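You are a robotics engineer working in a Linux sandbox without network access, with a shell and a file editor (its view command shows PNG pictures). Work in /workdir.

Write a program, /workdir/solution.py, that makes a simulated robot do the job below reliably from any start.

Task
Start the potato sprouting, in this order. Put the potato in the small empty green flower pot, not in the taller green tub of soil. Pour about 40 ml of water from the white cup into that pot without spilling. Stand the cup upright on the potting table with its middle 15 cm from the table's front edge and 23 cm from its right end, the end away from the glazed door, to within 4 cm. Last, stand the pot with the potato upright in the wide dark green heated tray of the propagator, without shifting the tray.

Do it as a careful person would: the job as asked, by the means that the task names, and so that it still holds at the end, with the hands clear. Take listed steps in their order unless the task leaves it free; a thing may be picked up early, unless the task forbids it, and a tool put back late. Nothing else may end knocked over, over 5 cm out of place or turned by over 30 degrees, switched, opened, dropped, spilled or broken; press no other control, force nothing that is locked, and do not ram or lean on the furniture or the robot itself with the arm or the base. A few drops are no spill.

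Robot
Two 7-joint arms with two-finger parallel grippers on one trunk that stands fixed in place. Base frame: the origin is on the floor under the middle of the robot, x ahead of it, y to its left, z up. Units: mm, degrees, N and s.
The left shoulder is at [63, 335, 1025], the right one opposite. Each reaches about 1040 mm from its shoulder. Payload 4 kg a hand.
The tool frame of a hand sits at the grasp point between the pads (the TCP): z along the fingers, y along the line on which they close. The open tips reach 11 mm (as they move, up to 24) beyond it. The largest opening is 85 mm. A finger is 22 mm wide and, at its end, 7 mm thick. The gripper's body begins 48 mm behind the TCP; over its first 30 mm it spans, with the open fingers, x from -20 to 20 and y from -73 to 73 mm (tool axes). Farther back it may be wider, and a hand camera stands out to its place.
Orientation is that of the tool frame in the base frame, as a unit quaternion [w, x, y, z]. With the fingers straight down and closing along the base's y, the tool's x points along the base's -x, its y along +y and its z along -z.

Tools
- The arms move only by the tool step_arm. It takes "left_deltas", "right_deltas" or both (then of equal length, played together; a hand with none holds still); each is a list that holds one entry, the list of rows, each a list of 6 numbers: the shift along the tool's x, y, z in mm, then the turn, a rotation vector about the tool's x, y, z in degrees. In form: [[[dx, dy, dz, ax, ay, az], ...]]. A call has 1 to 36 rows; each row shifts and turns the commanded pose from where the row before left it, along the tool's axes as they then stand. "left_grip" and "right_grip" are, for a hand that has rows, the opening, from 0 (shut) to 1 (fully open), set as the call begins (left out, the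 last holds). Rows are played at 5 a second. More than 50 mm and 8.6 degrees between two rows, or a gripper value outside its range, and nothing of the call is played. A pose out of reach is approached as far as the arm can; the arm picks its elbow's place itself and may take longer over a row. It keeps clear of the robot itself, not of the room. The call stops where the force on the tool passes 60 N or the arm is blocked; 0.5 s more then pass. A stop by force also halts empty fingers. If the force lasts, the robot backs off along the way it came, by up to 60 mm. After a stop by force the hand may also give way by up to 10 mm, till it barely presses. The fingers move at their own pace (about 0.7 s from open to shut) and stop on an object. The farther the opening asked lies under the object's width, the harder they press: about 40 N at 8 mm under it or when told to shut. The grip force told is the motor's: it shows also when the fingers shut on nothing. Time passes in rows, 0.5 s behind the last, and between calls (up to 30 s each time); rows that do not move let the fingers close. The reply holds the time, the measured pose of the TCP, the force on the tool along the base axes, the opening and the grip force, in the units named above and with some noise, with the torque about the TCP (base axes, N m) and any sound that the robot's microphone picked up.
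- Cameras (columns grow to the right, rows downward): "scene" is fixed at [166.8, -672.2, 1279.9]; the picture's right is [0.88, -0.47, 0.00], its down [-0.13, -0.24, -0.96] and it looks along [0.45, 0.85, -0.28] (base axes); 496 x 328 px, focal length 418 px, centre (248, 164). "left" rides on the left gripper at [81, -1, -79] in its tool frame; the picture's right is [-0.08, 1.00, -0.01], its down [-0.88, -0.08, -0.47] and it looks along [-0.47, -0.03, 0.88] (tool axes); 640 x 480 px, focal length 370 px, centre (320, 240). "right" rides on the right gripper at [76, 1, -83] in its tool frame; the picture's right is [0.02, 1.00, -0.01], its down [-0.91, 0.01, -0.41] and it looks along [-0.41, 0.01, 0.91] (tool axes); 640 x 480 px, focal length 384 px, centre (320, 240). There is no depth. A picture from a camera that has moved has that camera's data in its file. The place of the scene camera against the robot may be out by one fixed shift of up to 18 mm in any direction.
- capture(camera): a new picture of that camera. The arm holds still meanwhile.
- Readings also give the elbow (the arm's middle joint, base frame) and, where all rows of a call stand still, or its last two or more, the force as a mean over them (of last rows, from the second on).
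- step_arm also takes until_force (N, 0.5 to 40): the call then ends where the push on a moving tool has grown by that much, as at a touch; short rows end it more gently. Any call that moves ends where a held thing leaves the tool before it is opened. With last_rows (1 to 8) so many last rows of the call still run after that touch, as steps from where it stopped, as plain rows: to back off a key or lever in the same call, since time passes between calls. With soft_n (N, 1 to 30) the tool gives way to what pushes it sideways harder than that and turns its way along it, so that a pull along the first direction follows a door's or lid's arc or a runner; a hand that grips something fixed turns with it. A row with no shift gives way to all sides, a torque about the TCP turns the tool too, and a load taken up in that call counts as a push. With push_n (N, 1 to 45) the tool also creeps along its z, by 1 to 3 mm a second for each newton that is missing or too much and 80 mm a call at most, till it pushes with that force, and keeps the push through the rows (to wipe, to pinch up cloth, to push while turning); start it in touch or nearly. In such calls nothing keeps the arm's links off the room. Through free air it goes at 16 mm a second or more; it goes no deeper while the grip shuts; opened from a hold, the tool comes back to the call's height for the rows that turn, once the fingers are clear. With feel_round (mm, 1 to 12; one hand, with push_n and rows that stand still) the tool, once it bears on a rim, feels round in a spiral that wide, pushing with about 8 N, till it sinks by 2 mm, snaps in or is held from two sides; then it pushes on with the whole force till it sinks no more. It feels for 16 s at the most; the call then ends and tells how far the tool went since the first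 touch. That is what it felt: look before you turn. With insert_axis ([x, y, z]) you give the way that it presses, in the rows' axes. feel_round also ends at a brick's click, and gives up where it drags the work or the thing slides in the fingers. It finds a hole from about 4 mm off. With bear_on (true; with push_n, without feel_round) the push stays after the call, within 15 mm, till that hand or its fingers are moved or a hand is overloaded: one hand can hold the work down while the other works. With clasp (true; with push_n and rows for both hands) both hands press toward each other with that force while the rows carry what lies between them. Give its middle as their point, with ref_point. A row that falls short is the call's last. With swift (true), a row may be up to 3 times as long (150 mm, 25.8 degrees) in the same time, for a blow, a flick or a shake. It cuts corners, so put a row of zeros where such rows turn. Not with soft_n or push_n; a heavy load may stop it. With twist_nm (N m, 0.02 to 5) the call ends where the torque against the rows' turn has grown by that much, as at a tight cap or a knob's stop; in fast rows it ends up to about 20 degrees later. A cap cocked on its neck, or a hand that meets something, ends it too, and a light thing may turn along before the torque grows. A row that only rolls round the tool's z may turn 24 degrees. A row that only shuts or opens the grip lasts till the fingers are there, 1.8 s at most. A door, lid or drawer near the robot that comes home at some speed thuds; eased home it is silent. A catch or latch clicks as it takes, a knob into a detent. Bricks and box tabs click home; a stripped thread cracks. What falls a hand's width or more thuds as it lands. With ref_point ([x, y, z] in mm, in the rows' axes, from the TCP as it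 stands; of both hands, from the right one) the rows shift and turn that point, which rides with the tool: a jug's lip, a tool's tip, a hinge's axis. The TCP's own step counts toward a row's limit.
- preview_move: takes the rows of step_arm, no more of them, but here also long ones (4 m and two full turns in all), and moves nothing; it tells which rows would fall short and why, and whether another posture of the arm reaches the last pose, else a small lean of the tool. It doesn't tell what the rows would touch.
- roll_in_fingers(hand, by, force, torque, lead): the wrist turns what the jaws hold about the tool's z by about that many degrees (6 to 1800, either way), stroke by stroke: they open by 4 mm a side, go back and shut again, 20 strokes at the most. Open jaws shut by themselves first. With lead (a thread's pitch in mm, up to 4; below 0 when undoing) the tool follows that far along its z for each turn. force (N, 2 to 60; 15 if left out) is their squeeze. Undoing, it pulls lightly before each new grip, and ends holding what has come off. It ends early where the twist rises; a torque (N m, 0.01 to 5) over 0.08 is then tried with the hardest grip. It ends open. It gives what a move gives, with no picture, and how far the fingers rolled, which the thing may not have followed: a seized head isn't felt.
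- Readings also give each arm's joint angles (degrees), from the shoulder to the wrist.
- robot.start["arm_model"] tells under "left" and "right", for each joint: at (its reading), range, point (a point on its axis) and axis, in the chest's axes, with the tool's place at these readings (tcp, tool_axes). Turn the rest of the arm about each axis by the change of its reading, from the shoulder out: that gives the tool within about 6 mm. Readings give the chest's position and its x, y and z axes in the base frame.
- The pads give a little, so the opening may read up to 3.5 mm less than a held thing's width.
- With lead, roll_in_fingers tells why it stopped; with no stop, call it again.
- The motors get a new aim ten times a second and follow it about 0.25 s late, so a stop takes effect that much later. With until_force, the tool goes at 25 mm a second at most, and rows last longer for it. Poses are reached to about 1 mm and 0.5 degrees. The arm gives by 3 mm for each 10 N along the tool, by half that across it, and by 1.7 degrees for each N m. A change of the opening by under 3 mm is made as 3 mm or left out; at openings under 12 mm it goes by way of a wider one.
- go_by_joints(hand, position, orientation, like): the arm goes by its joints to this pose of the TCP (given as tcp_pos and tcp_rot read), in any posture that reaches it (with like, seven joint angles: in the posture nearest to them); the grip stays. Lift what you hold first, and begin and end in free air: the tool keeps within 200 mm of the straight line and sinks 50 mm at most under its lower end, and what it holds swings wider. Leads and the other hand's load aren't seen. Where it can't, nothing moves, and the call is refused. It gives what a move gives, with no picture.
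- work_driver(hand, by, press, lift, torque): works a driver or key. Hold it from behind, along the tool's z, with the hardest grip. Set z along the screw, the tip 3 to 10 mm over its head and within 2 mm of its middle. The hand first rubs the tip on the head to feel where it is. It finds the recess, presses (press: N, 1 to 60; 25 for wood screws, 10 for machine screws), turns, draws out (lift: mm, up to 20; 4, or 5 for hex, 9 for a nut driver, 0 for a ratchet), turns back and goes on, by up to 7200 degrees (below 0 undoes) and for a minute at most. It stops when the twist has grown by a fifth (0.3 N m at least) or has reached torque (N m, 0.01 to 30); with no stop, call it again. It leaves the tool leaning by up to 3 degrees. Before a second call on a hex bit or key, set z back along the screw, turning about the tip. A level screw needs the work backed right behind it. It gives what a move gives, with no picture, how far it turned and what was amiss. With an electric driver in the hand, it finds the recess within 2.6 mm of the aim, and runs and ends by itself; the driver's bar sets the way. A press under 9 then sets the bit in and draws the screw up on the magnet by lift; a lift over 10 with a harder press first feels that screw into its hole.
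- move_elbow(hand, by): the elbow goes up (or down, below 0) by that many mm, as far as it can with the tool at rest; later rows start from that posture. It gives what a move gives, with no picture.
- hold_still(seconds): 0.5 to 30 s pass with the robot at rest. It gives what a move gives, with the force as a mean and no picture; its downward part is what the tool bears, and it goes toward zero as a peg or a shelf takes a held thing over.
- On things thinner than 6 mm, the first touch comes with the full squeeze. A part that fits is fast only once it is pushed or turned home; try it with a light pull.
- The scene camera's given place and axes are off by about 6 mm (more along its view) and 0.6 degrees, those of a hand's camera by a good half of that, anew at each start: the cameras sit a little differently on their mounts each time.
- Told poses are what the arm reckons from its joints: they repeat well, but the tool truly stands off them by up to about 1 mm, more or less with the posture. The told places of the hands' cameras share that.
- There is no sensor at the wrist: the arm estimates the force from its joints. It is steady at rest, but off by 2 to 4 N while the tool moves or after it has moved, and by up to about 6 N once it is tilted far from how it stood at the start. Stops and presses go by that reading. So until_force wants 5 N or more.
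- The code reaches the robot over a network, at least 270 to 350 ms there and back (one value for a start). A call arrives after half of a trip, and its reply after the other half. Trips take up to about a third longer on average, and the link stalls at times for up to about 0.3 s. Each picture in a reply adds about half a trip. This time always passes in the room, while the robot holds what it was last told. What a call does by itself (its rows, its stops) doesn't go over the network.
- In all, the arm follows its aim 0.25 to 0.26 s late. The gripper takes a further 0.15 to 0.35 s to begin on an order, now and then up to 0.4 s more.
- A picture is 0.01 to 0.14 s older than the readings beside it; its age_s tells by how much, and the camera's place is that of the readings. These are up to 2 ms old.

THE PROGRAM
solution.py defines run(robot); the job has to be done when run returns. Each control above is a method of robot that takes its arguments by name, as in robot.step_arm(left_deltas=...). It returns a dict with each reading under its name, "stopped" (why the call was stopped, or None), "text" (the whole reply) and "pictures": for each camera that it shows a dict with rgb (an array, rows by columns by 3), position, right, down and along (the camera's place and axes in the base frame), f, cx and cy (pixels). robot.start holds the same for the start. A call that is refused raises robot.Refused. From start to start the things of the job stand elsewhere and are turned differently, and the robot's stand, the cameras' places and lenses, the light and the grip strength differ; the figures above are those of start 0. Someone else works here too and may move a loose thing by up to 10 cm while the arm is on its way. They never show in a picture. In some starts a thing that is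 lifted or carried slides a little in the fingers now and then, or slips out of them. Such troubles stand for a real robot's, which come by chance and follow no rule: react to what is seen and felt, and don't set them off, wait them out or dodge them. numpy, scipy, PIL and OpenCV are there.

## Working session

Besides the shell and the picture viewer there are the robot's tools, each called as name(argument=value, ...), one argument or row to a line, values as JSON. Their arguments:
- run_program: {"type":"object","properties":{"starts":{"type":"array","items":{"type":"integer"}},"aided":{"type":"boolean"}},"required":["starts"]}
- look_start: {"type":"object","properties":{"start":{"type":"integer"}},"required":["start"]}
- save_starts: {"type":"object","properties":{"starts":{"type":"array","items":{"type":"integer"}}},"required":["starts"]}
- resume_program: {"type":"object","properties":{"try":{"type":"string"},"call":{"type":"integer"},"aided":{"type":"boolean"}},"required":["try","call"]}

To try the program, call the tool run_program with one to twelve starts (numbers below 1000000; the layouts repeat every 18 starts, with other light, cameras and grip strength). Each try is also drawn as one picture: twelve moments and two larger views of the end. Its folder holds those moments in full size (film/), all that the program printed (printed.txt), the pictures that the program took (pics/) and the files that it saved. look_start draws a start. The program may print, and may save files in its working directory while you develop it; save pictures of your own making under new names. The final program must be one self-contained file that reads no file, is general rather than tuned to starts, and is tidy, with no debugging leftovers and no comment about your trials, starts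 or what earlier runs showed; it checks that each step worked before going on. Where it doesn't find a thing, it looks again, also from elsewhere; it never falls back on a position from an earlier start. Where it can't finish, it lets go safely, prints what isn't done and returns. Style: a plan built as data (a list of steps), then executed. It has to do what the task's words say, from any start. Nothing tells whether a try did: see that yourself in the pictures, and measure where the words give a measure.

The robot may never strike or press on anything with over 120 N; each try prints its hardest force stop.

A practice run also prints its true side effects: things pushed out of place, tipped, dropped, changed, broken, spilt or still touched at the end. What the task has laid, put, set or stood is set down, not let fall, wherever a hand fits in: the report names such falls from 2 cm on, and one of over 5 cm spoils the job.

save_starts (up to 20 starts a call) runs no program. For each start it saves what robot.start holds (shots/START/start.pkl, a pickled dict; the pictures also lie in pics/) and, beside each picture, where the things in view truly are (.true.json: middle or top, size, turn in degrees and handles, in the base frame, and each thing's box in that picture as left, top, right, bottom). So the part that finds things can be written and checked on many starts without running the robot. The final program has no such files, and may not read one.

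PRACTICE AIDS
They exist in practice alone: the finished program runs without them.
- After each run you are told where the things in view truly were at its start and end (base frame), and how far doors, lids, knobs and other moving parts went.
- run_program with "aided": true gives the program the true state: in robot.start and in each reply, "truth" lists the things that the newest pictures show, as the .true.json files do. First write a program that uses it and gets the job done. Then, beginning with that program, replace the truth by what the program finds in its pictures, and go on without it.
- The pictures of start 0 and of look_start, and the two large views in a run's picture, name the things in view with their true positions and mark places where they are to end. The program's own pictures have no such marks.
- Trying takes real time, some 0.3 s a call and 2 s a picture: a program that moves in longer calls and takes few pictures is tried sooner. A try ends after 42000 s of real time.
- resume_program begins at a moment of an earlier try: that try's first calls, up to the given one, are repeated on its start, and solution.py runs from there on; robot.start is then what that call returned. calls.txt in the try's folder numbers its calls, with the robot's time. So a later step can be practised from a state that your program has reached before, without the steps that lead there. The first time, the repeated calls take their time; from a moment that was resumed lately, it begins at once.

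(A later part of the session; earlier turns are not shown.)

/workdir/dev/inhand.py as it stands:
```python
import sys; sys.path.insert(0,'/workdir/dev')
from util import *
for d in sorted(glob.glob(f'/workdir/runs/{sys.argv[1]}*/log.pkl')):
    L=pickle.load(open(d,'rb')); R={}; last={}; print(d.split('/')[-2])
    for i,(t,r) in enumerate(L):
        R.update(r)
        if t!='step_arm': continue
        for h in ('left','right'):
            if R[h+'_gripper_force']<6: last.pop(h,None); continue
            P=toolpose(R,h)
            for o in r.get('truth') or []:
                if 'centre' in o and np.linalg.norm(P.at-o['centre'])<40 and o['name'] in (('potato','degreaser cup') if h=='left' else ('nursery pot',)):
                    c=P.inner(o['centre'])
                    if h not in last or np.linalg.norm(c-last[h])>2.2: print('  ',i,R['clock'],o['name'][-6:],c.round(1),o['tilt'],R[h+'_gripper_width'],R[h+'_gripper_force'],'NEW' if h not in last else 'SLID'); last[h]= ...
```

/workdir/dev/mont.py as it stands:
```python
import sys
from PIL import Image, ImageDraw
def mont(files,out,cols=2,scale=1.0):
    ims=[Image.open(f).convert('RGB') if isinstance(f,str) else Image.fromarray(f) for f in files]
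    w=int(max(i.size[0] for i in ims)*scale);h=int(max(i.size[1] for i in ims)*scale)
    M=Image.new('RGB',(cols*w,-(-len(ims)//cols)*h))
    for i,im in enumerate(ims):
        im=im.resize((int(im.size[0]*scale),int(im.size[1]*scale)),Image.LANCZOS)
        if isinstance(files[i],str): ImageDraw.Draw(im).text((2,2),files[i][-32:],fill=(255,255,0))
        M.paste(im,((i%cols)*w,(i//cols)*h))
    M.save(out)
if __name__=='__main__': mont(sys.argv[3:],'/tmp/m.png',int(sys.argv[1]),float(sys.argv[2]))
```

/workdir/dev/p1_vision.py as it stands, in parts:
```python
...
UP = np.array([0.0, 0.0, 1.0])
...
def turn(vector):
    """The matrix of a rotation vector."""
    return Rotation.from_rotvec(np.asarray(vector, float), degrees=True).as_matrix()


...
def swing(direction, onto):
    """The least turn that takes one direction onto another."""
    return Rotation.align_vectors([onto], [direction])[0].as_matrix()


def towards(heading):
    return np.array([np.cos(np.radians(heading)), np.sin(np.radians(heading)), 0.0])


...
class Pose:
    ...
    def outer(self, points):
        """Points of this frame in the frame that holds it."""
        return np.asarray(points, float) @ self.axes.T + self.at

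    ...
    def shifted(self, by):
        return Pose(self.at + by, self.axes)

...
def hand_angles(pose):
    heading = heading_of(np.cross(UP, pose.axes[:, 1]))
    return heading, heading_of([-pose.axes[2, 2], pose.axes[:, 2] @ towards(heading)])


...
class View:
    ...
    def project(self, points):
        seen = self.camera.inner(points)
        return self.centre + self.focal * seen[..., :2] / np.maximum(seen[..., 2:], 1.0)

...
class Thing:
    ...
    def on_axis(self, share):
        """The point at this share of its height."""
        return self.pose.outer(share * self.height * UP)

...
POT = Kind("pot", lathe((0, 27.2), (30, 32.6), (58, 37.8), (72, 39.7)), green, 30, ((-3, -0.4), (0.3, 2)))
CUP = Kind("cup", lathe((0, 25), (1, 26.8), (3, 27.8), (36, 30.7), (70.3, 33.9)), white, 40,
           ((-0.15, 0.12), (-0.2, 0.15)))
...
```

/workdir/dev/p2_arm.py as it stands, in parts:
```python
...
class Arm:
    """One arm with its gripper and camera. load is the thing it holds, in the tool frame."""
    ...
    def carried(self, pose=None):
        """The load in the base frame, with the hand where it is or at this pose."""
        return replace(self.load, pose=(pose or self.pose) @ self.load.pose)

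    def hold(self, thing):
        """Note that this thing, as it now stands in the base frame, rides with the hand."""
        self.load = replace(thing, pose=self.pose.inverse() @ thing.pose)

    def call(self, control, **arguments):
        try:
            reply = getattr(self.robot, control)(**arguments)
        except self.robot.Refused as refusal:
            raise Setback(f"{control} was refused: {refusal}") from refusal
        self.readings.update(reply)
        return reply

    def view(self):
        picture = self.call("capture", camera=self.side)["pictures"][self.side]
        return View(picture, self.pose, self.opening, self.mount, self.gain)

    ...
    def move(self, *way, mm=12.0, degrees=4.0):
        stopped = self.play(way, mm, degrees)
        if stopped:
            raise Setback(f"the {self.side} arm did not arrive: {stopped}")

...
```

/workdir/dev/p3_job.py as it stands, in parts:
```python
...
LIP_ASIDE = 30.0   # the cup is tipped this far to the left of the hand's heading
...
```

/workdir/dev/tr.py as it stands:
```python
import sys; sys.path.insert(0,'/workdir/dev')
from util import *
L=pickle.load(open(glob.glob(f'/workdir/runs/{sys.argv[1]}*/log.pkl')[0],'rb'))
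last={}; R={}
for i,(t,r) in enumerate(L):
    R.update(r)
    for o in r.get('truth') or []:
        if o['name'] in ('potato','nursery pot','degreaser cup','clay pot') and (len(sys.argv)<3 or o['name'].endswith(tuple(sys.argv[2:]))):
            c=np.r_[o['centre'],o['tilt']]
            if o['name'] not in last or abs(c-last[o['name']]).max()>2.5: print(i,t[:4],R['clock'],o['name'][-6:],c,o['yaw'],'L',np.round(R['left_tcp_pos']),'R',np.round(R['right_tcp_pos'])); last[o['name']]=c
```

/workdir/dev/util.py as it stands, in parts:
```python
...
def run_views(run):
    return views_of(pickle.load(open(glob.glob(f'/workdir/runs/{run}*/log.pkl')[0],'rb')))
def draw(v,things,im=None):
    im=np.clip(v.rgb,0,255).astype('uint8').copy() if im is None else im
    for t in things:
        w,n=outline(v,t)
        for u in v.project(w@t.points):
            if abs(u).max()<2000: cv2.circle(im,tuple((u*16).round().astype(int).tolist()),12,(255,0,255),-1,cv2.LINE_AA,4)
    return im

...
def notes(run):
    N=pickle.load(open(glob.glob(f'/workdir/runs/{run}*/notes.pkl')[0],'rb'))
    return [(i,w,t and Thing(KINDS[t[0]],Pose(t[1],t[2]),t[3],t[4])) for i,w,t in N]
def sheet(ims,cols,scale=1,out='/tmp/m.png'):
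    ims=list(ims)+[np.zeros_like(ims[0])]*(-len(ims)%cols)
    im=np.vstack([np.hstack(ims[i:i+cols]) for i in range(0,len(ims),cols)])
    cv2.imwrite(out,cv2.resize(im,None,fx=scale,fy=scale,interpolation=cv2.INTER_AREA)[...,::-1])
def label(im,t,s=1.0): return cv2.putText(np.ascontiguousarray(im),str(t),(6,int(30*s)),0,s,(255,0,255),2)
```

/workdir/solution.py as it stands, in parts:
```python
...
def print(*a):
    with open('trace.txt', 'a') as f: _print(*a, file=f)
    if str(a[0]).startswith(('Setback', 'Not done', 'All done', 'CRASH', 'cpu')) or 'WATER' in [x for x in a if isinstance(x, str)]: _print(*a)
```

run_program(
  starts=[4,5,6,7],
  aided=true,
)

```text
start 4: the program ran to its end; ended at 260 s after 179 calls; force stops 0; side effects: spilled 12 ml or g; something was spilt; picture: runs/015_start4/film.png
truly, at the start (base frame, mm): potato middle [514.0, 247.0, 928.0], turned -114.0 degrees; nursery pot middle [506.0, 30.0, 940.0], turned 141.0 degrees; degreaser cup middle [515.0, -138.0, 940.0], turned -93.0 degrees; potting table top top [521.0, -18.0, 904.0], turned -93.0 degrees; propagator tray top [761.0, -31.0, 908.0], turned -93.0 degrees; grow light switch middle [710.0, -159.0, 1247.0], turned to -14.0 degrees (shut -14.0, open 14.0); propagator heat dial middle [645.0, 75.0, 930.0], turned to 0.0 degrees (shut 0.0, open 180.0); clay pot middle [577.0, 353.0, 958.0], turned -125.0 degrees
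truly, at the end (base frame, mm): nursery pot middle [763.0, -37.0, 944.0], turned 88.0 degrees; degreaser cup middle [576.0, -284.0, 940.0], turned -108.0 degrees; potting table top top [521.0, -18.0, 904.0], turned -93.0 degrees; propagator tray top [761.0, -31.0, 908.0], turned -93.0 degrees; clay pot middle [577.0, 353.0, 958.0], turned -125.0 degrees; grow light switch middle [710.0, -159.0, 1247.0], turned to -14.0 degrees (shut -14.0, open 14.0); garden rag middle [740.0, -406.0, 906.0], its own corners [[653.0, -360.0, 905.0], [653.0, -361.0, 907.0], [830.0, -374.0, 907.0], [831.0, -372.0, 905.0]], 57% lying open; key safe door middle [871.0, 340.0, 1307.0], turned to 0.0 degrees (shut 0.0, open 110.0); tub of potting soil middle [798.0, 350.0, 964.0], turned -111.0 degrees
truly, parts that move: grow light switch turns from -14 (shut) to 14 (open) degrees: -14 at the start, -14 to -14 on the way, -14 at the end; propagator heat dial turns from 0 (shut) to 180 (open) degrees: 0 at the start, 0 to 0 on the way, 0 at the end; key safe door turns from 0 (shut) to 110 (open) degrees: 0 at the start, 0 to 0 on the way, 0 at the end
cpu 13 #179 t259 water [59.1, 57.2, 26.7, 22.1] z [902.0]

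start 5: the program ran to its end; ended at 112 s after 72 calls; force stops 0; side effects: none; picture: runs/015_start5/film.png
truly, at the start (base frame, mm): potato middle [432.0, 265.0, 927.0], turned 0.0 degrees; nursery pot middle [497.0, 87.0, 939.0], turned 154.0 degrees; degreaser cup middle [494.0, -44.0, 938.0], turned -88.0 degrees; potting table top top [489.0, 76.0, 903.0], turned -88.0 degrees; propagator tray top [729.0, 85.0, 907.0], turned -88.0 degrees; grow light switch middle [691.0, -47.0, 1245.0], turned to -14.0 degrees (shut -14.0, open 14.0); propagator heat dial middle [604.0, 180.0, 929.0], turned to 0.0 degrees (shut 0.0, open 180.0); clay pot middle [514.0, 446.0, 957.0], turned -146.0 degrees; heated propagator middle [739.0, 85.0, 1081.0], turned -88.0 degrees
truly, at the end (base frame, mm): potato middle [432.0, 265.0, 927.0], turned 0.0 degrees; nursery pot middle [497.0, 87.0, 939.0], turned 154.0 degrees; degreaser cup middle [494.0, -44.0, 938.0], turned -88.0 degrees; potting table top top [489.0, 76.0, 903.0], turned -88.0 degrees; propagator tray top [729.0, 85.0, 907.0], turned -88.0 degrees; clay pot middle [514.0, 446.0, 957.0], turned -146.0 degrees; key safe door middle [804.0, 465.0, 1306.0], turned to 0.0 degrees (shut 0.0, open 110.0); tub of potting soil middle [730.0, 469.0, 963.0], turned -91.0 degrees; propagator heat dial middle [604.0, 180.0, 929.0], turned to 0.0 degrees (shut 0.0, open 180.0); grow light switch middle [691.0, -47.0, 1245.0], turned to -14.0 degrees (shut -14.0, open 14.0); garden rag middle [743.0, -290.0, 905.0], its own corners [[652.0, -253.0, 904.0], [653.0, -254.0, 906.0], [830.0, -250.0, 906.0], [831.0, -248.0, 904.0]], 57% lying open; heated propagator middle [739.0, 85.0, 1081.0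], turned -88.0 degrees
truly, parts that move: grow light switch turns from -14 (shut) to 14 (open) degrees: -14 at the start, -14 to -14 on the way, -14 at the end; propagator heat dial turns from 0 (shut) to 180 (open) degrees: 0 at the start, 0 to 0 on the way, 0 at the end; key safe door turns from 0 (shut) to 110 (open) degrees: 0 at the start, 0 to 0 on the way, 0 at the end
Setback: the potato is not in front of the fingers.
Setback: the potato is not in front of the fingers.
Setback: the potato is not in front of the fingers.
Setback: the potato is not in front of the fingers.
Setback: the potato is not in front of the fingers.
Not done: put the potato in the pot; pour the water into the pot; stand the cup at its place; stand the pot in the tray
cpu 6 #72 t112 water [] z [900.2]

start 6: the program ran to its end; ended at 190 s after 137 calls; force stops 0; side effects: none; picture: runs/015_start6/film.png
truly, at the start (base frame, mm): potato middle [462.0, 211.0, 914.0], turned 121.0 degrees; nursery pot middle [495.0, 40.0, 926.0], turned -94.0 degrees; degreaser cup middle [475.0, -100.0, 926.0], turned -7.0 degrees; potting table top top [494.0, 10.0, 890.0], turned -94.0 degrees; propagator tray top [733.0, -5.0, 894.0], turned -94.0 degrees; grow light switch middle [682.0, -132.0, 1233.0], turned to -14.0 degrees (shut -14.0, open 14.0); propagator heat dial middle [618.0, 103.0, 916.0], turned to 0.0 degrees (shut 0.0, open 180.0); clay pot middle [538.0, 395.0, 944.0], turned -108.0 degrees
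truly, at the end (base frame, mm): potato middle [726.0, 0.0, 927.0], turned 130.0 degrees; nursery pot middle [728.0, -1.0, 930.0], turned -140.0 degrees; degreaser cup middle [536.0, -264.0, 926.0], turned -37.0 degrees; potting table top top [494.0, 10.0, 890.0], turned -94.0 degrees; propagator tray top [733.0, -5.0, 894.0], turned -94.0 degrees; clay pot middle [538.0, 395.0, 944.0], turned -108.0 degrees; grow light switch middle [682.0, -132.0, 1233.0], turned to -14.0 degrees (shut -14.0, open 14.0); garden rag middle [709.0, -379.0, 892.0], its own corners [[622.0, -333.0, 891.0], [623.0, -334.0, 893.0], [800.0, -348.0, 893.0], [801.0, -346.0, 891.0]], 57% lying open; tub of potting soil middle [770.0, 368.0, 950.0], turned -142.0 degrees; chervil drawer middle [789.0, -707.0, 1236.0], slid to 0.0 (shut 0.0, open 115.0); cress drawer middle [789.0, -707.0, 1164.0], slid to 0.0 (shut 0.0, open 115.0); heated propagator plug middle [883.0, -315.0, 1070.0], turned -94.0 degrees
truly, parts that move: grow light switch turns from -14 (shut) to 14 (open) degrees: -14 at the start, -14 to -14 on the way, -14 at the end; propagator heat dial turns from 0 (shut) to 180 (open) degrees: 0 at the start, 0 to 0 on the way, 0 at the end; chervil drawer slides from 0 (shut) to 115 (open) mm: 0 at the start, 0 to 0 on the way, 0 at the end; cress drawer slides from 0 (shut) to 115 (open) mm: 0 at the start, 0 to 0 on the way, 0 at the end
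cpu 11 #137 t190 water [52.9, 10.2] z [891.8]

start 7: the program ran to its end; ended at 258 s after 195 calls; force stops 0; side effects: spilled 4 ml or g; something was spilt; picture: runs/015_start7/film.png
truly, at the start (base frame, mm): potato middle [443.0, 206.0, 924.0], turned -25.0 degrees; nursery pot middle [449.0, 77.0, 937.0], turned -94.0 degrees; degreaser cup middle [425.0, -69.0, 936.0], turned 129.0 degrees; potting table top top [446.0, 47.0, 901.0], turned -94.0 degrees; propagator tray top [686.0, 29.0, 905.0], turned -94.0 degrees; grow light switch middle [632.0, -97.0, 1243.0], turned to -14.0 degrees (shut -14.0, open 14.0); propagator heat dial middle [572.0, 138.0, 927.0], turned to 0.0 degrees (shut 0.0, open 180.0); heated propagator middle [696.0, 28.0, 1078.0], turned -94.0 degrees; clay pot middle [494.0, 421.0, 955.0], turned -81.0 degrees
truly, at the end (base frame, mm): nursery pot middle [684.0, 26.0, 941.0], turned -94.0 degrees; degreaser cup middle [487.0, -225.0, 936.0], turned 99.0 degrees; potting table top top [446.0, 47.0, 901.0], turned -94.0 degrees; propagator tray top [686.0, 29.0, 905.0], turned -94.0 degrees; clay pot middle [494.0, 421.0, 955.0], turned -81.0 degrees; grow light switch middle [632.0, -97.0, 1243.0], turned to -14.0 degrees (shut -14.0, open 14.0); tub of potting soil middle [726.0, 408.0, 961.0], turned -89.0 degrees; chervil drawer middle [731.0, -674.0, 1246.0], slid to 0.0 (shut 0.0, open 115.0); garden rag middle [657.0, -345.0, 902.0], its own corners [[570.0, -297.0, 902.0], [571.0, -298.0, 903.0], [747.0, -315.0, 903.0], [748.0, -313.0, 902.0]], 57% lying open; cress drawer middle [731.0, -674.0, 1174.0], slid to 0.0 (shut 0.0, open 115.0); poppy drawer middle [731.0, -674.0, 1318.0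], slid to 0.0 (shut 0.0, open 115.0); heated propagator plug middle [831.0, -283.0, 1081.0], turned -94.0 degrees; propagator heat dial middle [572.0, 138.0, 927.0], turned to 0.0 degrees (shut 0.0, open 180.0)
truly, parts that move: grow light switch turns from -14 (shut) to 14 (open) degrees: -14 at the start, -14 to -14 on the way, -14 at the end; propagator heat dial turns from 0 (shut) to 180 (open) degrees: 0 at the start, 0 to 0 on the way, 0 at the end; chervil drawer slides from 0 (shut) to 115 (open) mm: 0 at the start, 0 to 0 on the way, 0 at the end; cress drawer slides from 0 (shut) to 115 (open) mm: 0 at the start, 0 to 0 on the way, 0 at the end; poppy drawer slides from 0 (shut) to 115 (open) mm: 0 at the start, 0 to 0 on the way, 0 at the end
Setback: the potato is not in front of the fingers.
cpu 13 #195 t258 water [60.1, 27.2, 25.1, 23.4] z [899.3]
```

```bash
cd /workdir; python dev/inhand.py 015; for s in 4 7; do python dev/tr.py 015_start$s potato "ry pot" | awk '$1>25 && $1<160' | cut -c1-100| head -12; grep -E "water|Setback" runs/015_start$s/trace.txt; grep -B3 "at left" runs/015_start$s/trace.txt | awk -F'[# ]' '$2>50 && $2<150' | cut -c1-120| head -12; done
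```

```text
015_start4
   21 42.2 potato [ 0.5 -0.5 14.6] 37 50.4 21.4 NEW
   45 81.1 er cup [-2.7 -4.7  9.7] 0 64.1 25.0 NEW
   50 87.8 er cup [-4.3 -2.5 10.3] 0 64.1 25.2 SLID
   53 95.0 er cup [-3.8  0.   7.4] 50 64.1 24.8 SLID
   69 111.1 er cup [-3.9 -2.5  9.7] 1 64.1 24.8 SLID
   74 120.6 er cup [-3.4  0.   8.2] 50 64.1 25.2 SLID
   116 159.1 er cup [-4.1 -2.6 10.2] 2 64.1 24.3 SLID
   124 173.1 er cup [-3.  -0.5  7.9] 60 64.1 23.3 SLID
   140 189.1 er cup [-2.7 -3.9 10.7] 3 64.1 23.3 SLID
   146 199.3 er cup [-4.6 -5.  10.4] 1 64.1 23.5 SLID
   164 232.9 ry pot [-6.8 -0.7 16.6] 0 73.1 19.0 NEW
015_start5
015_start6
   17 37.6 potato [-2.   0.2 16. ] 4 52.9 25.5 NEW
   41 73.3 er cup [-6.3  1.9  9.8] 0 63.7 24.9 NEW
   49 85.8 er cup [-6.6  0.1 11.1] 52 63.7 24.2 SLID
   122 164.7 ry pot [-5.2 -1.1 17.9] 0 72.5 15.6 NEW
015_start7
   29 51.8 potato [ 1.3 -0.5 14.7] 3 52.7 37.0 NEW
   53 88.0 er cup [-5.3 -0.9  8.7] 0 63.6 28.4 NEW
   180 232.9 ry pot [-2.7 -0.1 15.6] 0 72.4 16.7 NEW
26 step 51.6 potato [ 510.   26. 1033.   56.] -36.0 L [ 508.   26. 1048.] R [ 470. -410. 1221.]
28 step 54.4 potato [509.  28. 995.  56.] -36.0 L [ 507.   29. 1010.] R [ 470. -410. 1221.]
29 step 56.9 potato [509.  28. 983.  56.] -36.0 L [507.  28. 998.] R [ 470. -410. 1221.]
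31 step 59.7 potato [507.  31. 936. 101.] -1.0 L [507.  28. 998.] R [ 470. -410. 1221.]
117 prev 159.1 potato [558.  27. 941. 111.] 4.0 L [ 478.    5. 1030.] R [ 470. -410. 1220.]
117 prev 159.1 ry pot [556.  28. 941.   2.] 137.0 L [ 478.    5. 1030.] R [ 470. -410. 1220.]
118 step 161.5 potato [584.  49. 937.  87.] -54.0 L [ 412.   22. 1030.] R [ 470. -410. 1220.]
118 step 161.5 ry pot [584.  47. 940.   0.] 104.0 L [ 412.   22. 1030.] R [ 470. -410. 1220.]
#52 t88 water 59.1 tilt 0.2 0.9
#73 t114 water 57.2 tilt 0.1 0.5
#123 t165 water 26.7 tilt 0.1 3.1
#144 t191 water 22.1 tilt 0.2 2.6
Done: pour the water into the pot
cpu 13 #179 t259 water [59.1, 57.2, 26.7, 22.1] z [902.0]
#66 t106 see pot ([506.5, 29.8, 902.0], 1.011, 1.0, 42)
#68 t107 load [-7.0, 0.1, 11.1] [44.5, -0.3, -36.1] 0.89 w 64.1 25.5
#68 t107 see pot ([506.4, 29.3, 902.0], 1.011, 0.9, 44)
#71 t114 at left [417.0, -4.0, 1032.0] [10.0, 51.0] J [68, 20, -5, 107, 62, 64, -118] E 1419
#113 t154 see pot ([505.9, 29.8, 902.0], 1.012, 0.89, 21)
#115 t155 load [-6.3, 0.1, 8.9] [44.8, -0.6, -35.8] 0.89 w 64.1 24.2
#115 t155 see pot ([505.8, 29.7, 902.0], 1.013, 0.9, 22)
#118 t162 at left [412.0, 21.0, 1030.0] [-5.0, 51.0] J [66, 11, -4, 122, 73, 49, -117] E 1438
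#119 t162 load [-6.3, 0.1, 8.9] [44.8, -0.6, -35.8] 0.89 w 64.1 24.1
#119 t162 see pot ([582.3, 41.6, 902.0], 1.012, 0.97, 30)
#121 t165 at left [494.0, 9.0, 1030.0] [10.0, 51.0] J [61, 23, 0, 104, 65, 56, -112] E 1412
#137 t184 see pot ([582.2, 45.7, 902.0], 1.015, 0.88, 21)
31 step 54.0 potato [518. 184. 944.   3.] 12.0 L [513. 183. 958.] R [ 470. -410. 1220.]
34 step 59.5 potato [ 449.   76. 1030.   18.] -28.0 L [ 448.   76. 1045.] R [ 470. -410. 1221.]
36 step 62.0 potato [450.  77. 993.  18.] -28.0 L [ 449.   76. 1008.] R [ 470. -410. 1220.]
37 step 64.4 potato [450.  76. 980.  18.] -28.0 L [449.  76. 995.] R [ 470. -410. 1220.]
39 step 67.1 potato [449.  78. 931.  45.] -46.0 L [449.  76. 995.] R [ 470. -410. 1221.]
Setback: the potato is not in front of the fingers.
#60 t94 water 60.1 tilt 0.2 0.9
#110 t139 water 27.2 tilt 0.3 0.5
#136 t166 water 25.1 tilt 0.2 1.1
#160 t192 water 23.4 tilt 0.1 1.0
Done: pour the water into the pot
cpu 13 #195 t258 water [60.1, 27.2, 25.1, 23.4] z [899.3]
#54 t88 see cup ([425.8, -70.3, 899.3], 1.001, 1.0, 68)
#56 t90 load [-5.8, 0.2, 10.6] [44.0, -0.0, -36.7] 1.0 w 63.6 28.4
#56 t90 == pour
#58 t94 at left [361.0, 45.0, 1028.0] [10.0, 50.0] J [62, 14, -20, 117, 61, 69, -126] E 1433
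#104 t131 see pot ([448.4, 75.5, 899.3], 1.012, 0.83, 27)
#105 t131 load [-6.1, 0.1, 10.3] [44.4, 0.1, -36.2] 1.0 w 63.9 23.5
#105 t131 see pot ([448.5, 75.5, 899.3], 1.012, 0.83, 30)
#108 t139 at left [359.0, 43.0, 1028.0] [10.0, 51.0] J [70, 14, -11, 117, 60, 67, -126] E 1433
#130 t159 see pot ([448.3, 75.3, 899.3], 1.012, 0.93, 32)
#131 t159 load [-6.2, 0.1, 10.1] [44.6, 0.2, -36.0] 1.0 w 63.9 23.2
#131 t159 see pot ([448.3, 75.3, 899.3], 1.012, 0.93, 30)
#134 t166 at left [359.0, 42.0, 1028.0] [10.0, 51.0] J [78, 14, -1, 118, 59, 65, -124] E 1433
```

```bash
cd /workdir; cat > dev/show.py <<'E'
import sys; sys.path.insert(0,'/workdir/dev')
from util import *
cols,scale=int(sys.argv[1]),float(sys.argv[2]); ims=[]
for a in sys.argv[3:]:
    run,idx=a.split(':'); V=run_views(run); N=notes(run)
    for i in idx.split(','):
        v=next(v for v in V if v.i>=int(i)); ims.append(label(draw(v,[t for j,w,t in N if j==v.i and t]),v.i))
sheet(ims,cols,scale)
E
python dev/show.py 4 .56 015_start4:66,73,85,95,105,115,119,123,137,144,156,168
```

```text
(no output)
```

View /tmp/m.png

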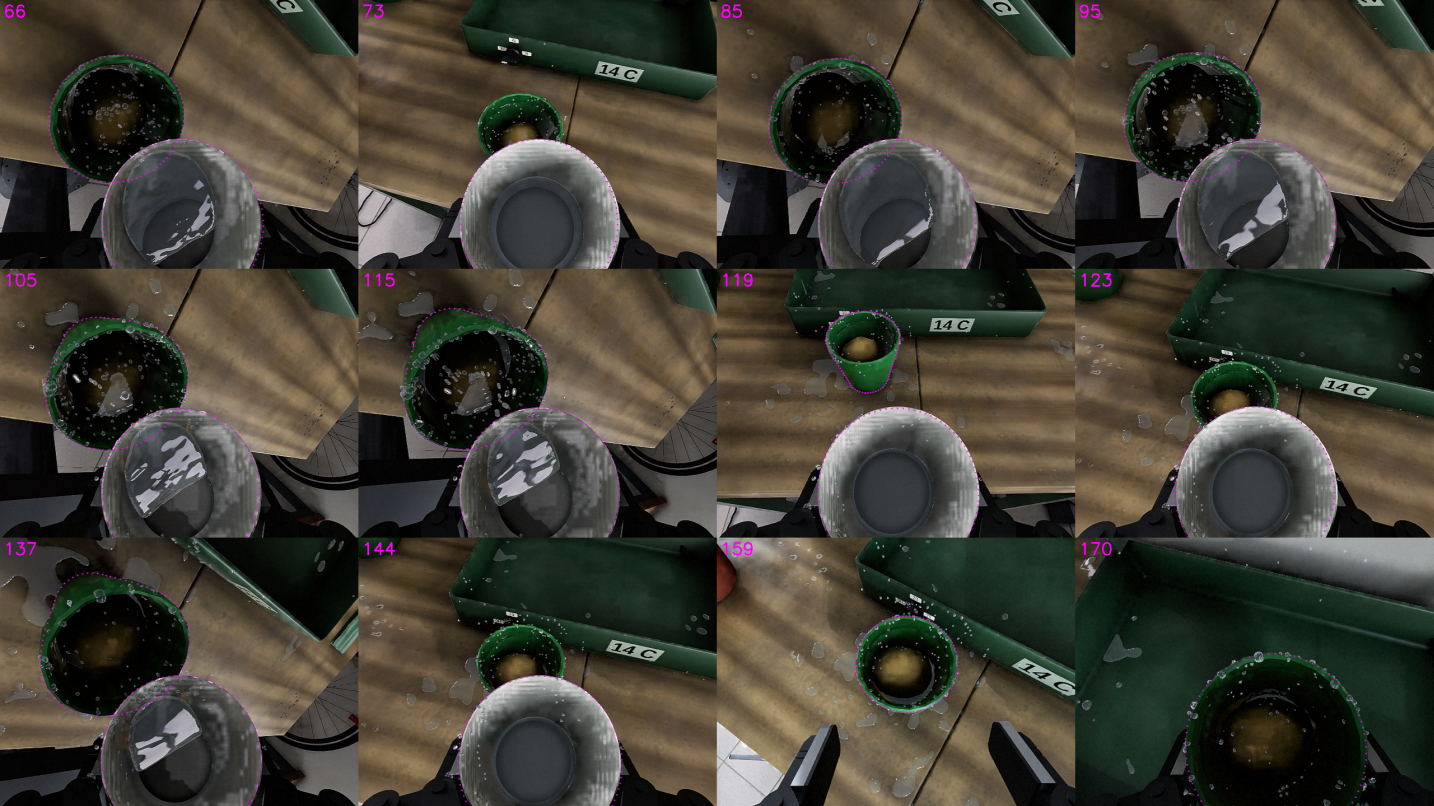

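```bash
cd /workdir; cat > /tmp/b.py <<'E'
import sys,time; sys.path.insert(0,'/workdir/dev')
from util import *
ims=[]
for run,idx in (('015_start4',(89,99,109)),('015_start6',(68,78,88))):
    V=run_views(run)
    for i in idx:
        v=next(v for v in V if v.i>=i); c=np.clip(v.project(np.array(v.truth['nursery pot']['centre'])+[0,0,36]).astype(int),150,330)
        ims.append(label(cv2.resize((255*(np.clip(v.rgb,0,255)/255)**.6).astype('uint8')[c[1]-150:c[1]+150,c[0]-150:c[0]+150],None,fx=1.55,fy=1.55),v.i))
sheet(ims,3)
E
python /tmp/b.py
```

```text
(no output)
```

View /tmp/m.png

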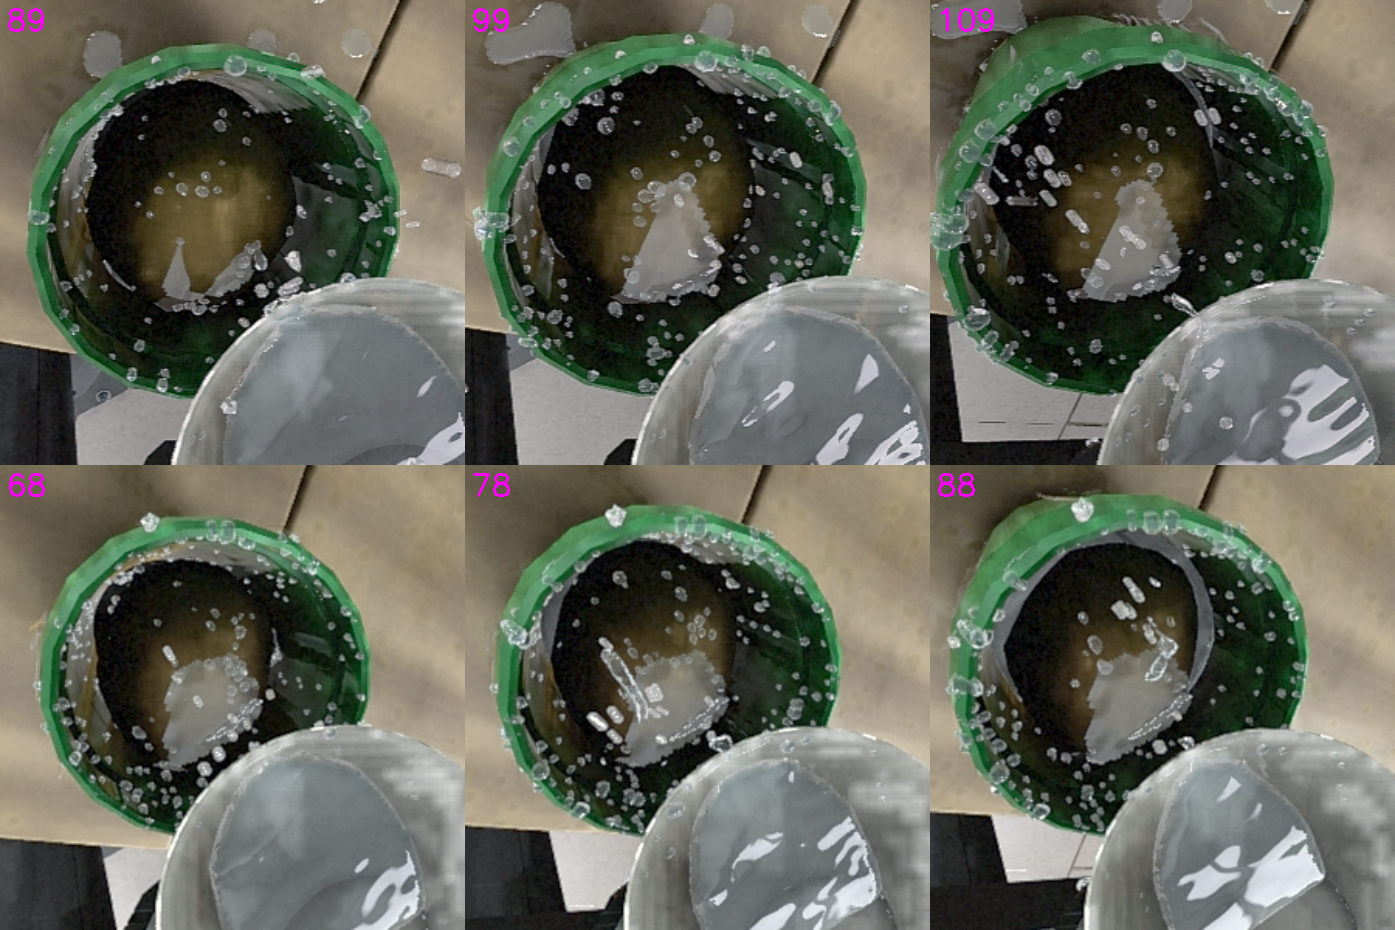

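```bash
cd /workdir; cat > dev/pourtest.py <<'E'

def run(robot):
    global calibrate
    calibrate = lambda v: (None, 1.0)
    arm = Arm(robot, 'left')
    def truth(n): return [t for t in arm.readings['truth'] if t['name'] == n][0]
    def potnow(): return Thing(POT, Pose(np.array(truth('nursery pot')['centre']) - 36 * UP))
    arm.hold(Thing(CUP, Pose(arm.pose.outer([-6, 0, 10.3]) - 35 * UP)))
    home = arm.aim; pot = potnow()
    def pose(tilt, along=0, side=0, margin=10, pot=pot):
        cup, ahead = arm.carried(home), towards(hand_angles(home)[0] + LIP_ASIDE)
        wall = np.radians(tilt + 5)
        lip = pot.on_axis(1) + along * ahead + side * np.cross(UP, ahead) + (margin + min((pot.radius + along) / np.tan(wall), cup.height * np.cos(wall))) * UP
        return Pose(lip, turn(tilt * np.cross(UP, ahead))) @ Pose(-cup.radius * ahead, swing(cup.pose.axes[:, 2], UP)) @ home.shifted(-cup.on_axis(1))
    def go(first, last, rate, **k):
        arm.move(*[pose(t, **k) for t in np.linspace(0, first, 7)], mm=15, degrees=4)
        arm.move(*[pose(t, **k) for t in np.linspace(first, last, int((last - first) / rate) + 1)[1:]], degrees=8)
        arm.view()
        arm.call('hold_still', seconds=3)
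        arm.move(*[pose(t, **k) for t in np.linspace(last, 0, 12)[1:]], home, mm=15, degrees=8)
    TEST
    arm.view(); print(arm.readings['clock'], pot.at, potnow().at)
E
cat > dev/pt.sh <<'E'
#!/bin/sh
cd /workdir; cat dev/p1_vision.py dev/p2_arm.py dev/p3_job.py > solution.py; sed "s/TEST/$1/" dev/pourtest.py >> solution.py
E
chmod +x dev/pt.sh; dev/pt.sh "go(50, 58, 1, pot=Thing(POT, pot.pose.shifted([-20,-130,0])))"; sed -n 50,52p runs/015_start4/calls.txt
```

```text
50 87.8 s step_arm
51 88.2 s capture
52 88.8 s capture
```

resume_program(
  try="015_start4",
  call=50,
  aided=true,
)

```text
start 4: the program crashed; ended at 88 s after 0 calls; force stops 0; side effects: degreaser cup is still touched; picture: runs/016_start4/film.png
truly, at the start (base frame, mm): potato middle [514.0, 247.0, 928.0], turned -114.0 degrees; nursery pot middle [506.0, 30.0, 940.0], turned 141.0 degrees; degreaser cup middle [515.0, -138.0, 940.0], turned -93.0 degrees; potting table top top [521.0, -18.0, 904.0], turned -93.0 degrees; propagator tray top [761.0, -31.0, 908.0], turned -93.0 degrees; grow light switch middle [710.0, -159.0, 1247.0], turned to -14.0 degrees (shut -14.0, open 14.0); propagator heat dial middle [645.0, 75.0, 930.0], turned to 0.0 degrees (shut 0.0, open 180.0); clay pot middle [577.0, 353.0, 958.0], turned -125.0 degrees
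truly, at the end (base frame, mm): potato middle [507.0, 32.0, 936.0], turned -1.0 degrees; nursery pot middle [508.0, 31.0, 940.0], turned 143.0 degrees; degreaser cup middle [421.0, 0.0, 1022.0], turned -53.0 degrees; propagator tray top [761.0, -31.0, 908.0], turned -93.0 degrees; propagator heat dial middle [645.0, 75.0, 930.0], turned to 0.0 degrees (shut 0.0, open 180.0); grow light switch middle [710.0, -159.0, 1247.0], turned to -14.0 degrees (shut -14.0, open 14.0); clay pot middle [577.0, 353.0, 958.0], turned -125.0 degrees; heated propagator middle [771.0, -32.0, 1082.0], turned -93.0 degrees; garden rag middle [740.0, -406.0, 906.0], its own corners [[653.0, -360.0, 905.0], [653.0, -361.0, 907.0], [830.0, -374.0, 907.0], [831.0, -372.0, 905.0]], 57% lying open
truly, parts that move: grow light switch turns from -14 (shut) to 14 (open) degrees: -14 at the start, -14 to -14 on the way, -14 at the end; propagator heat dial turns from 0 (shut) to 180 (open) degrees: 0 at the start, 0 to 0 on the way, 0 at the end; key safe door turns from 0 (shut) to 110 (open) degrees: 0 at the start, 0 to 0 on the way, 0 at the end
Traceback (most recent call last):
  File "solution.py", line 1115, in run
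    arm = Arm(robot, 'left')
  File "solution.py", line 524, in __init__
    self.mount, self.gain = calibrate(View(robot.start["pictures"][side], self.pose, self.opening))
                                           ~~~~~~~~~~~~~~~~~~~~~~~^^^^^^
KeyError: 'left'
```

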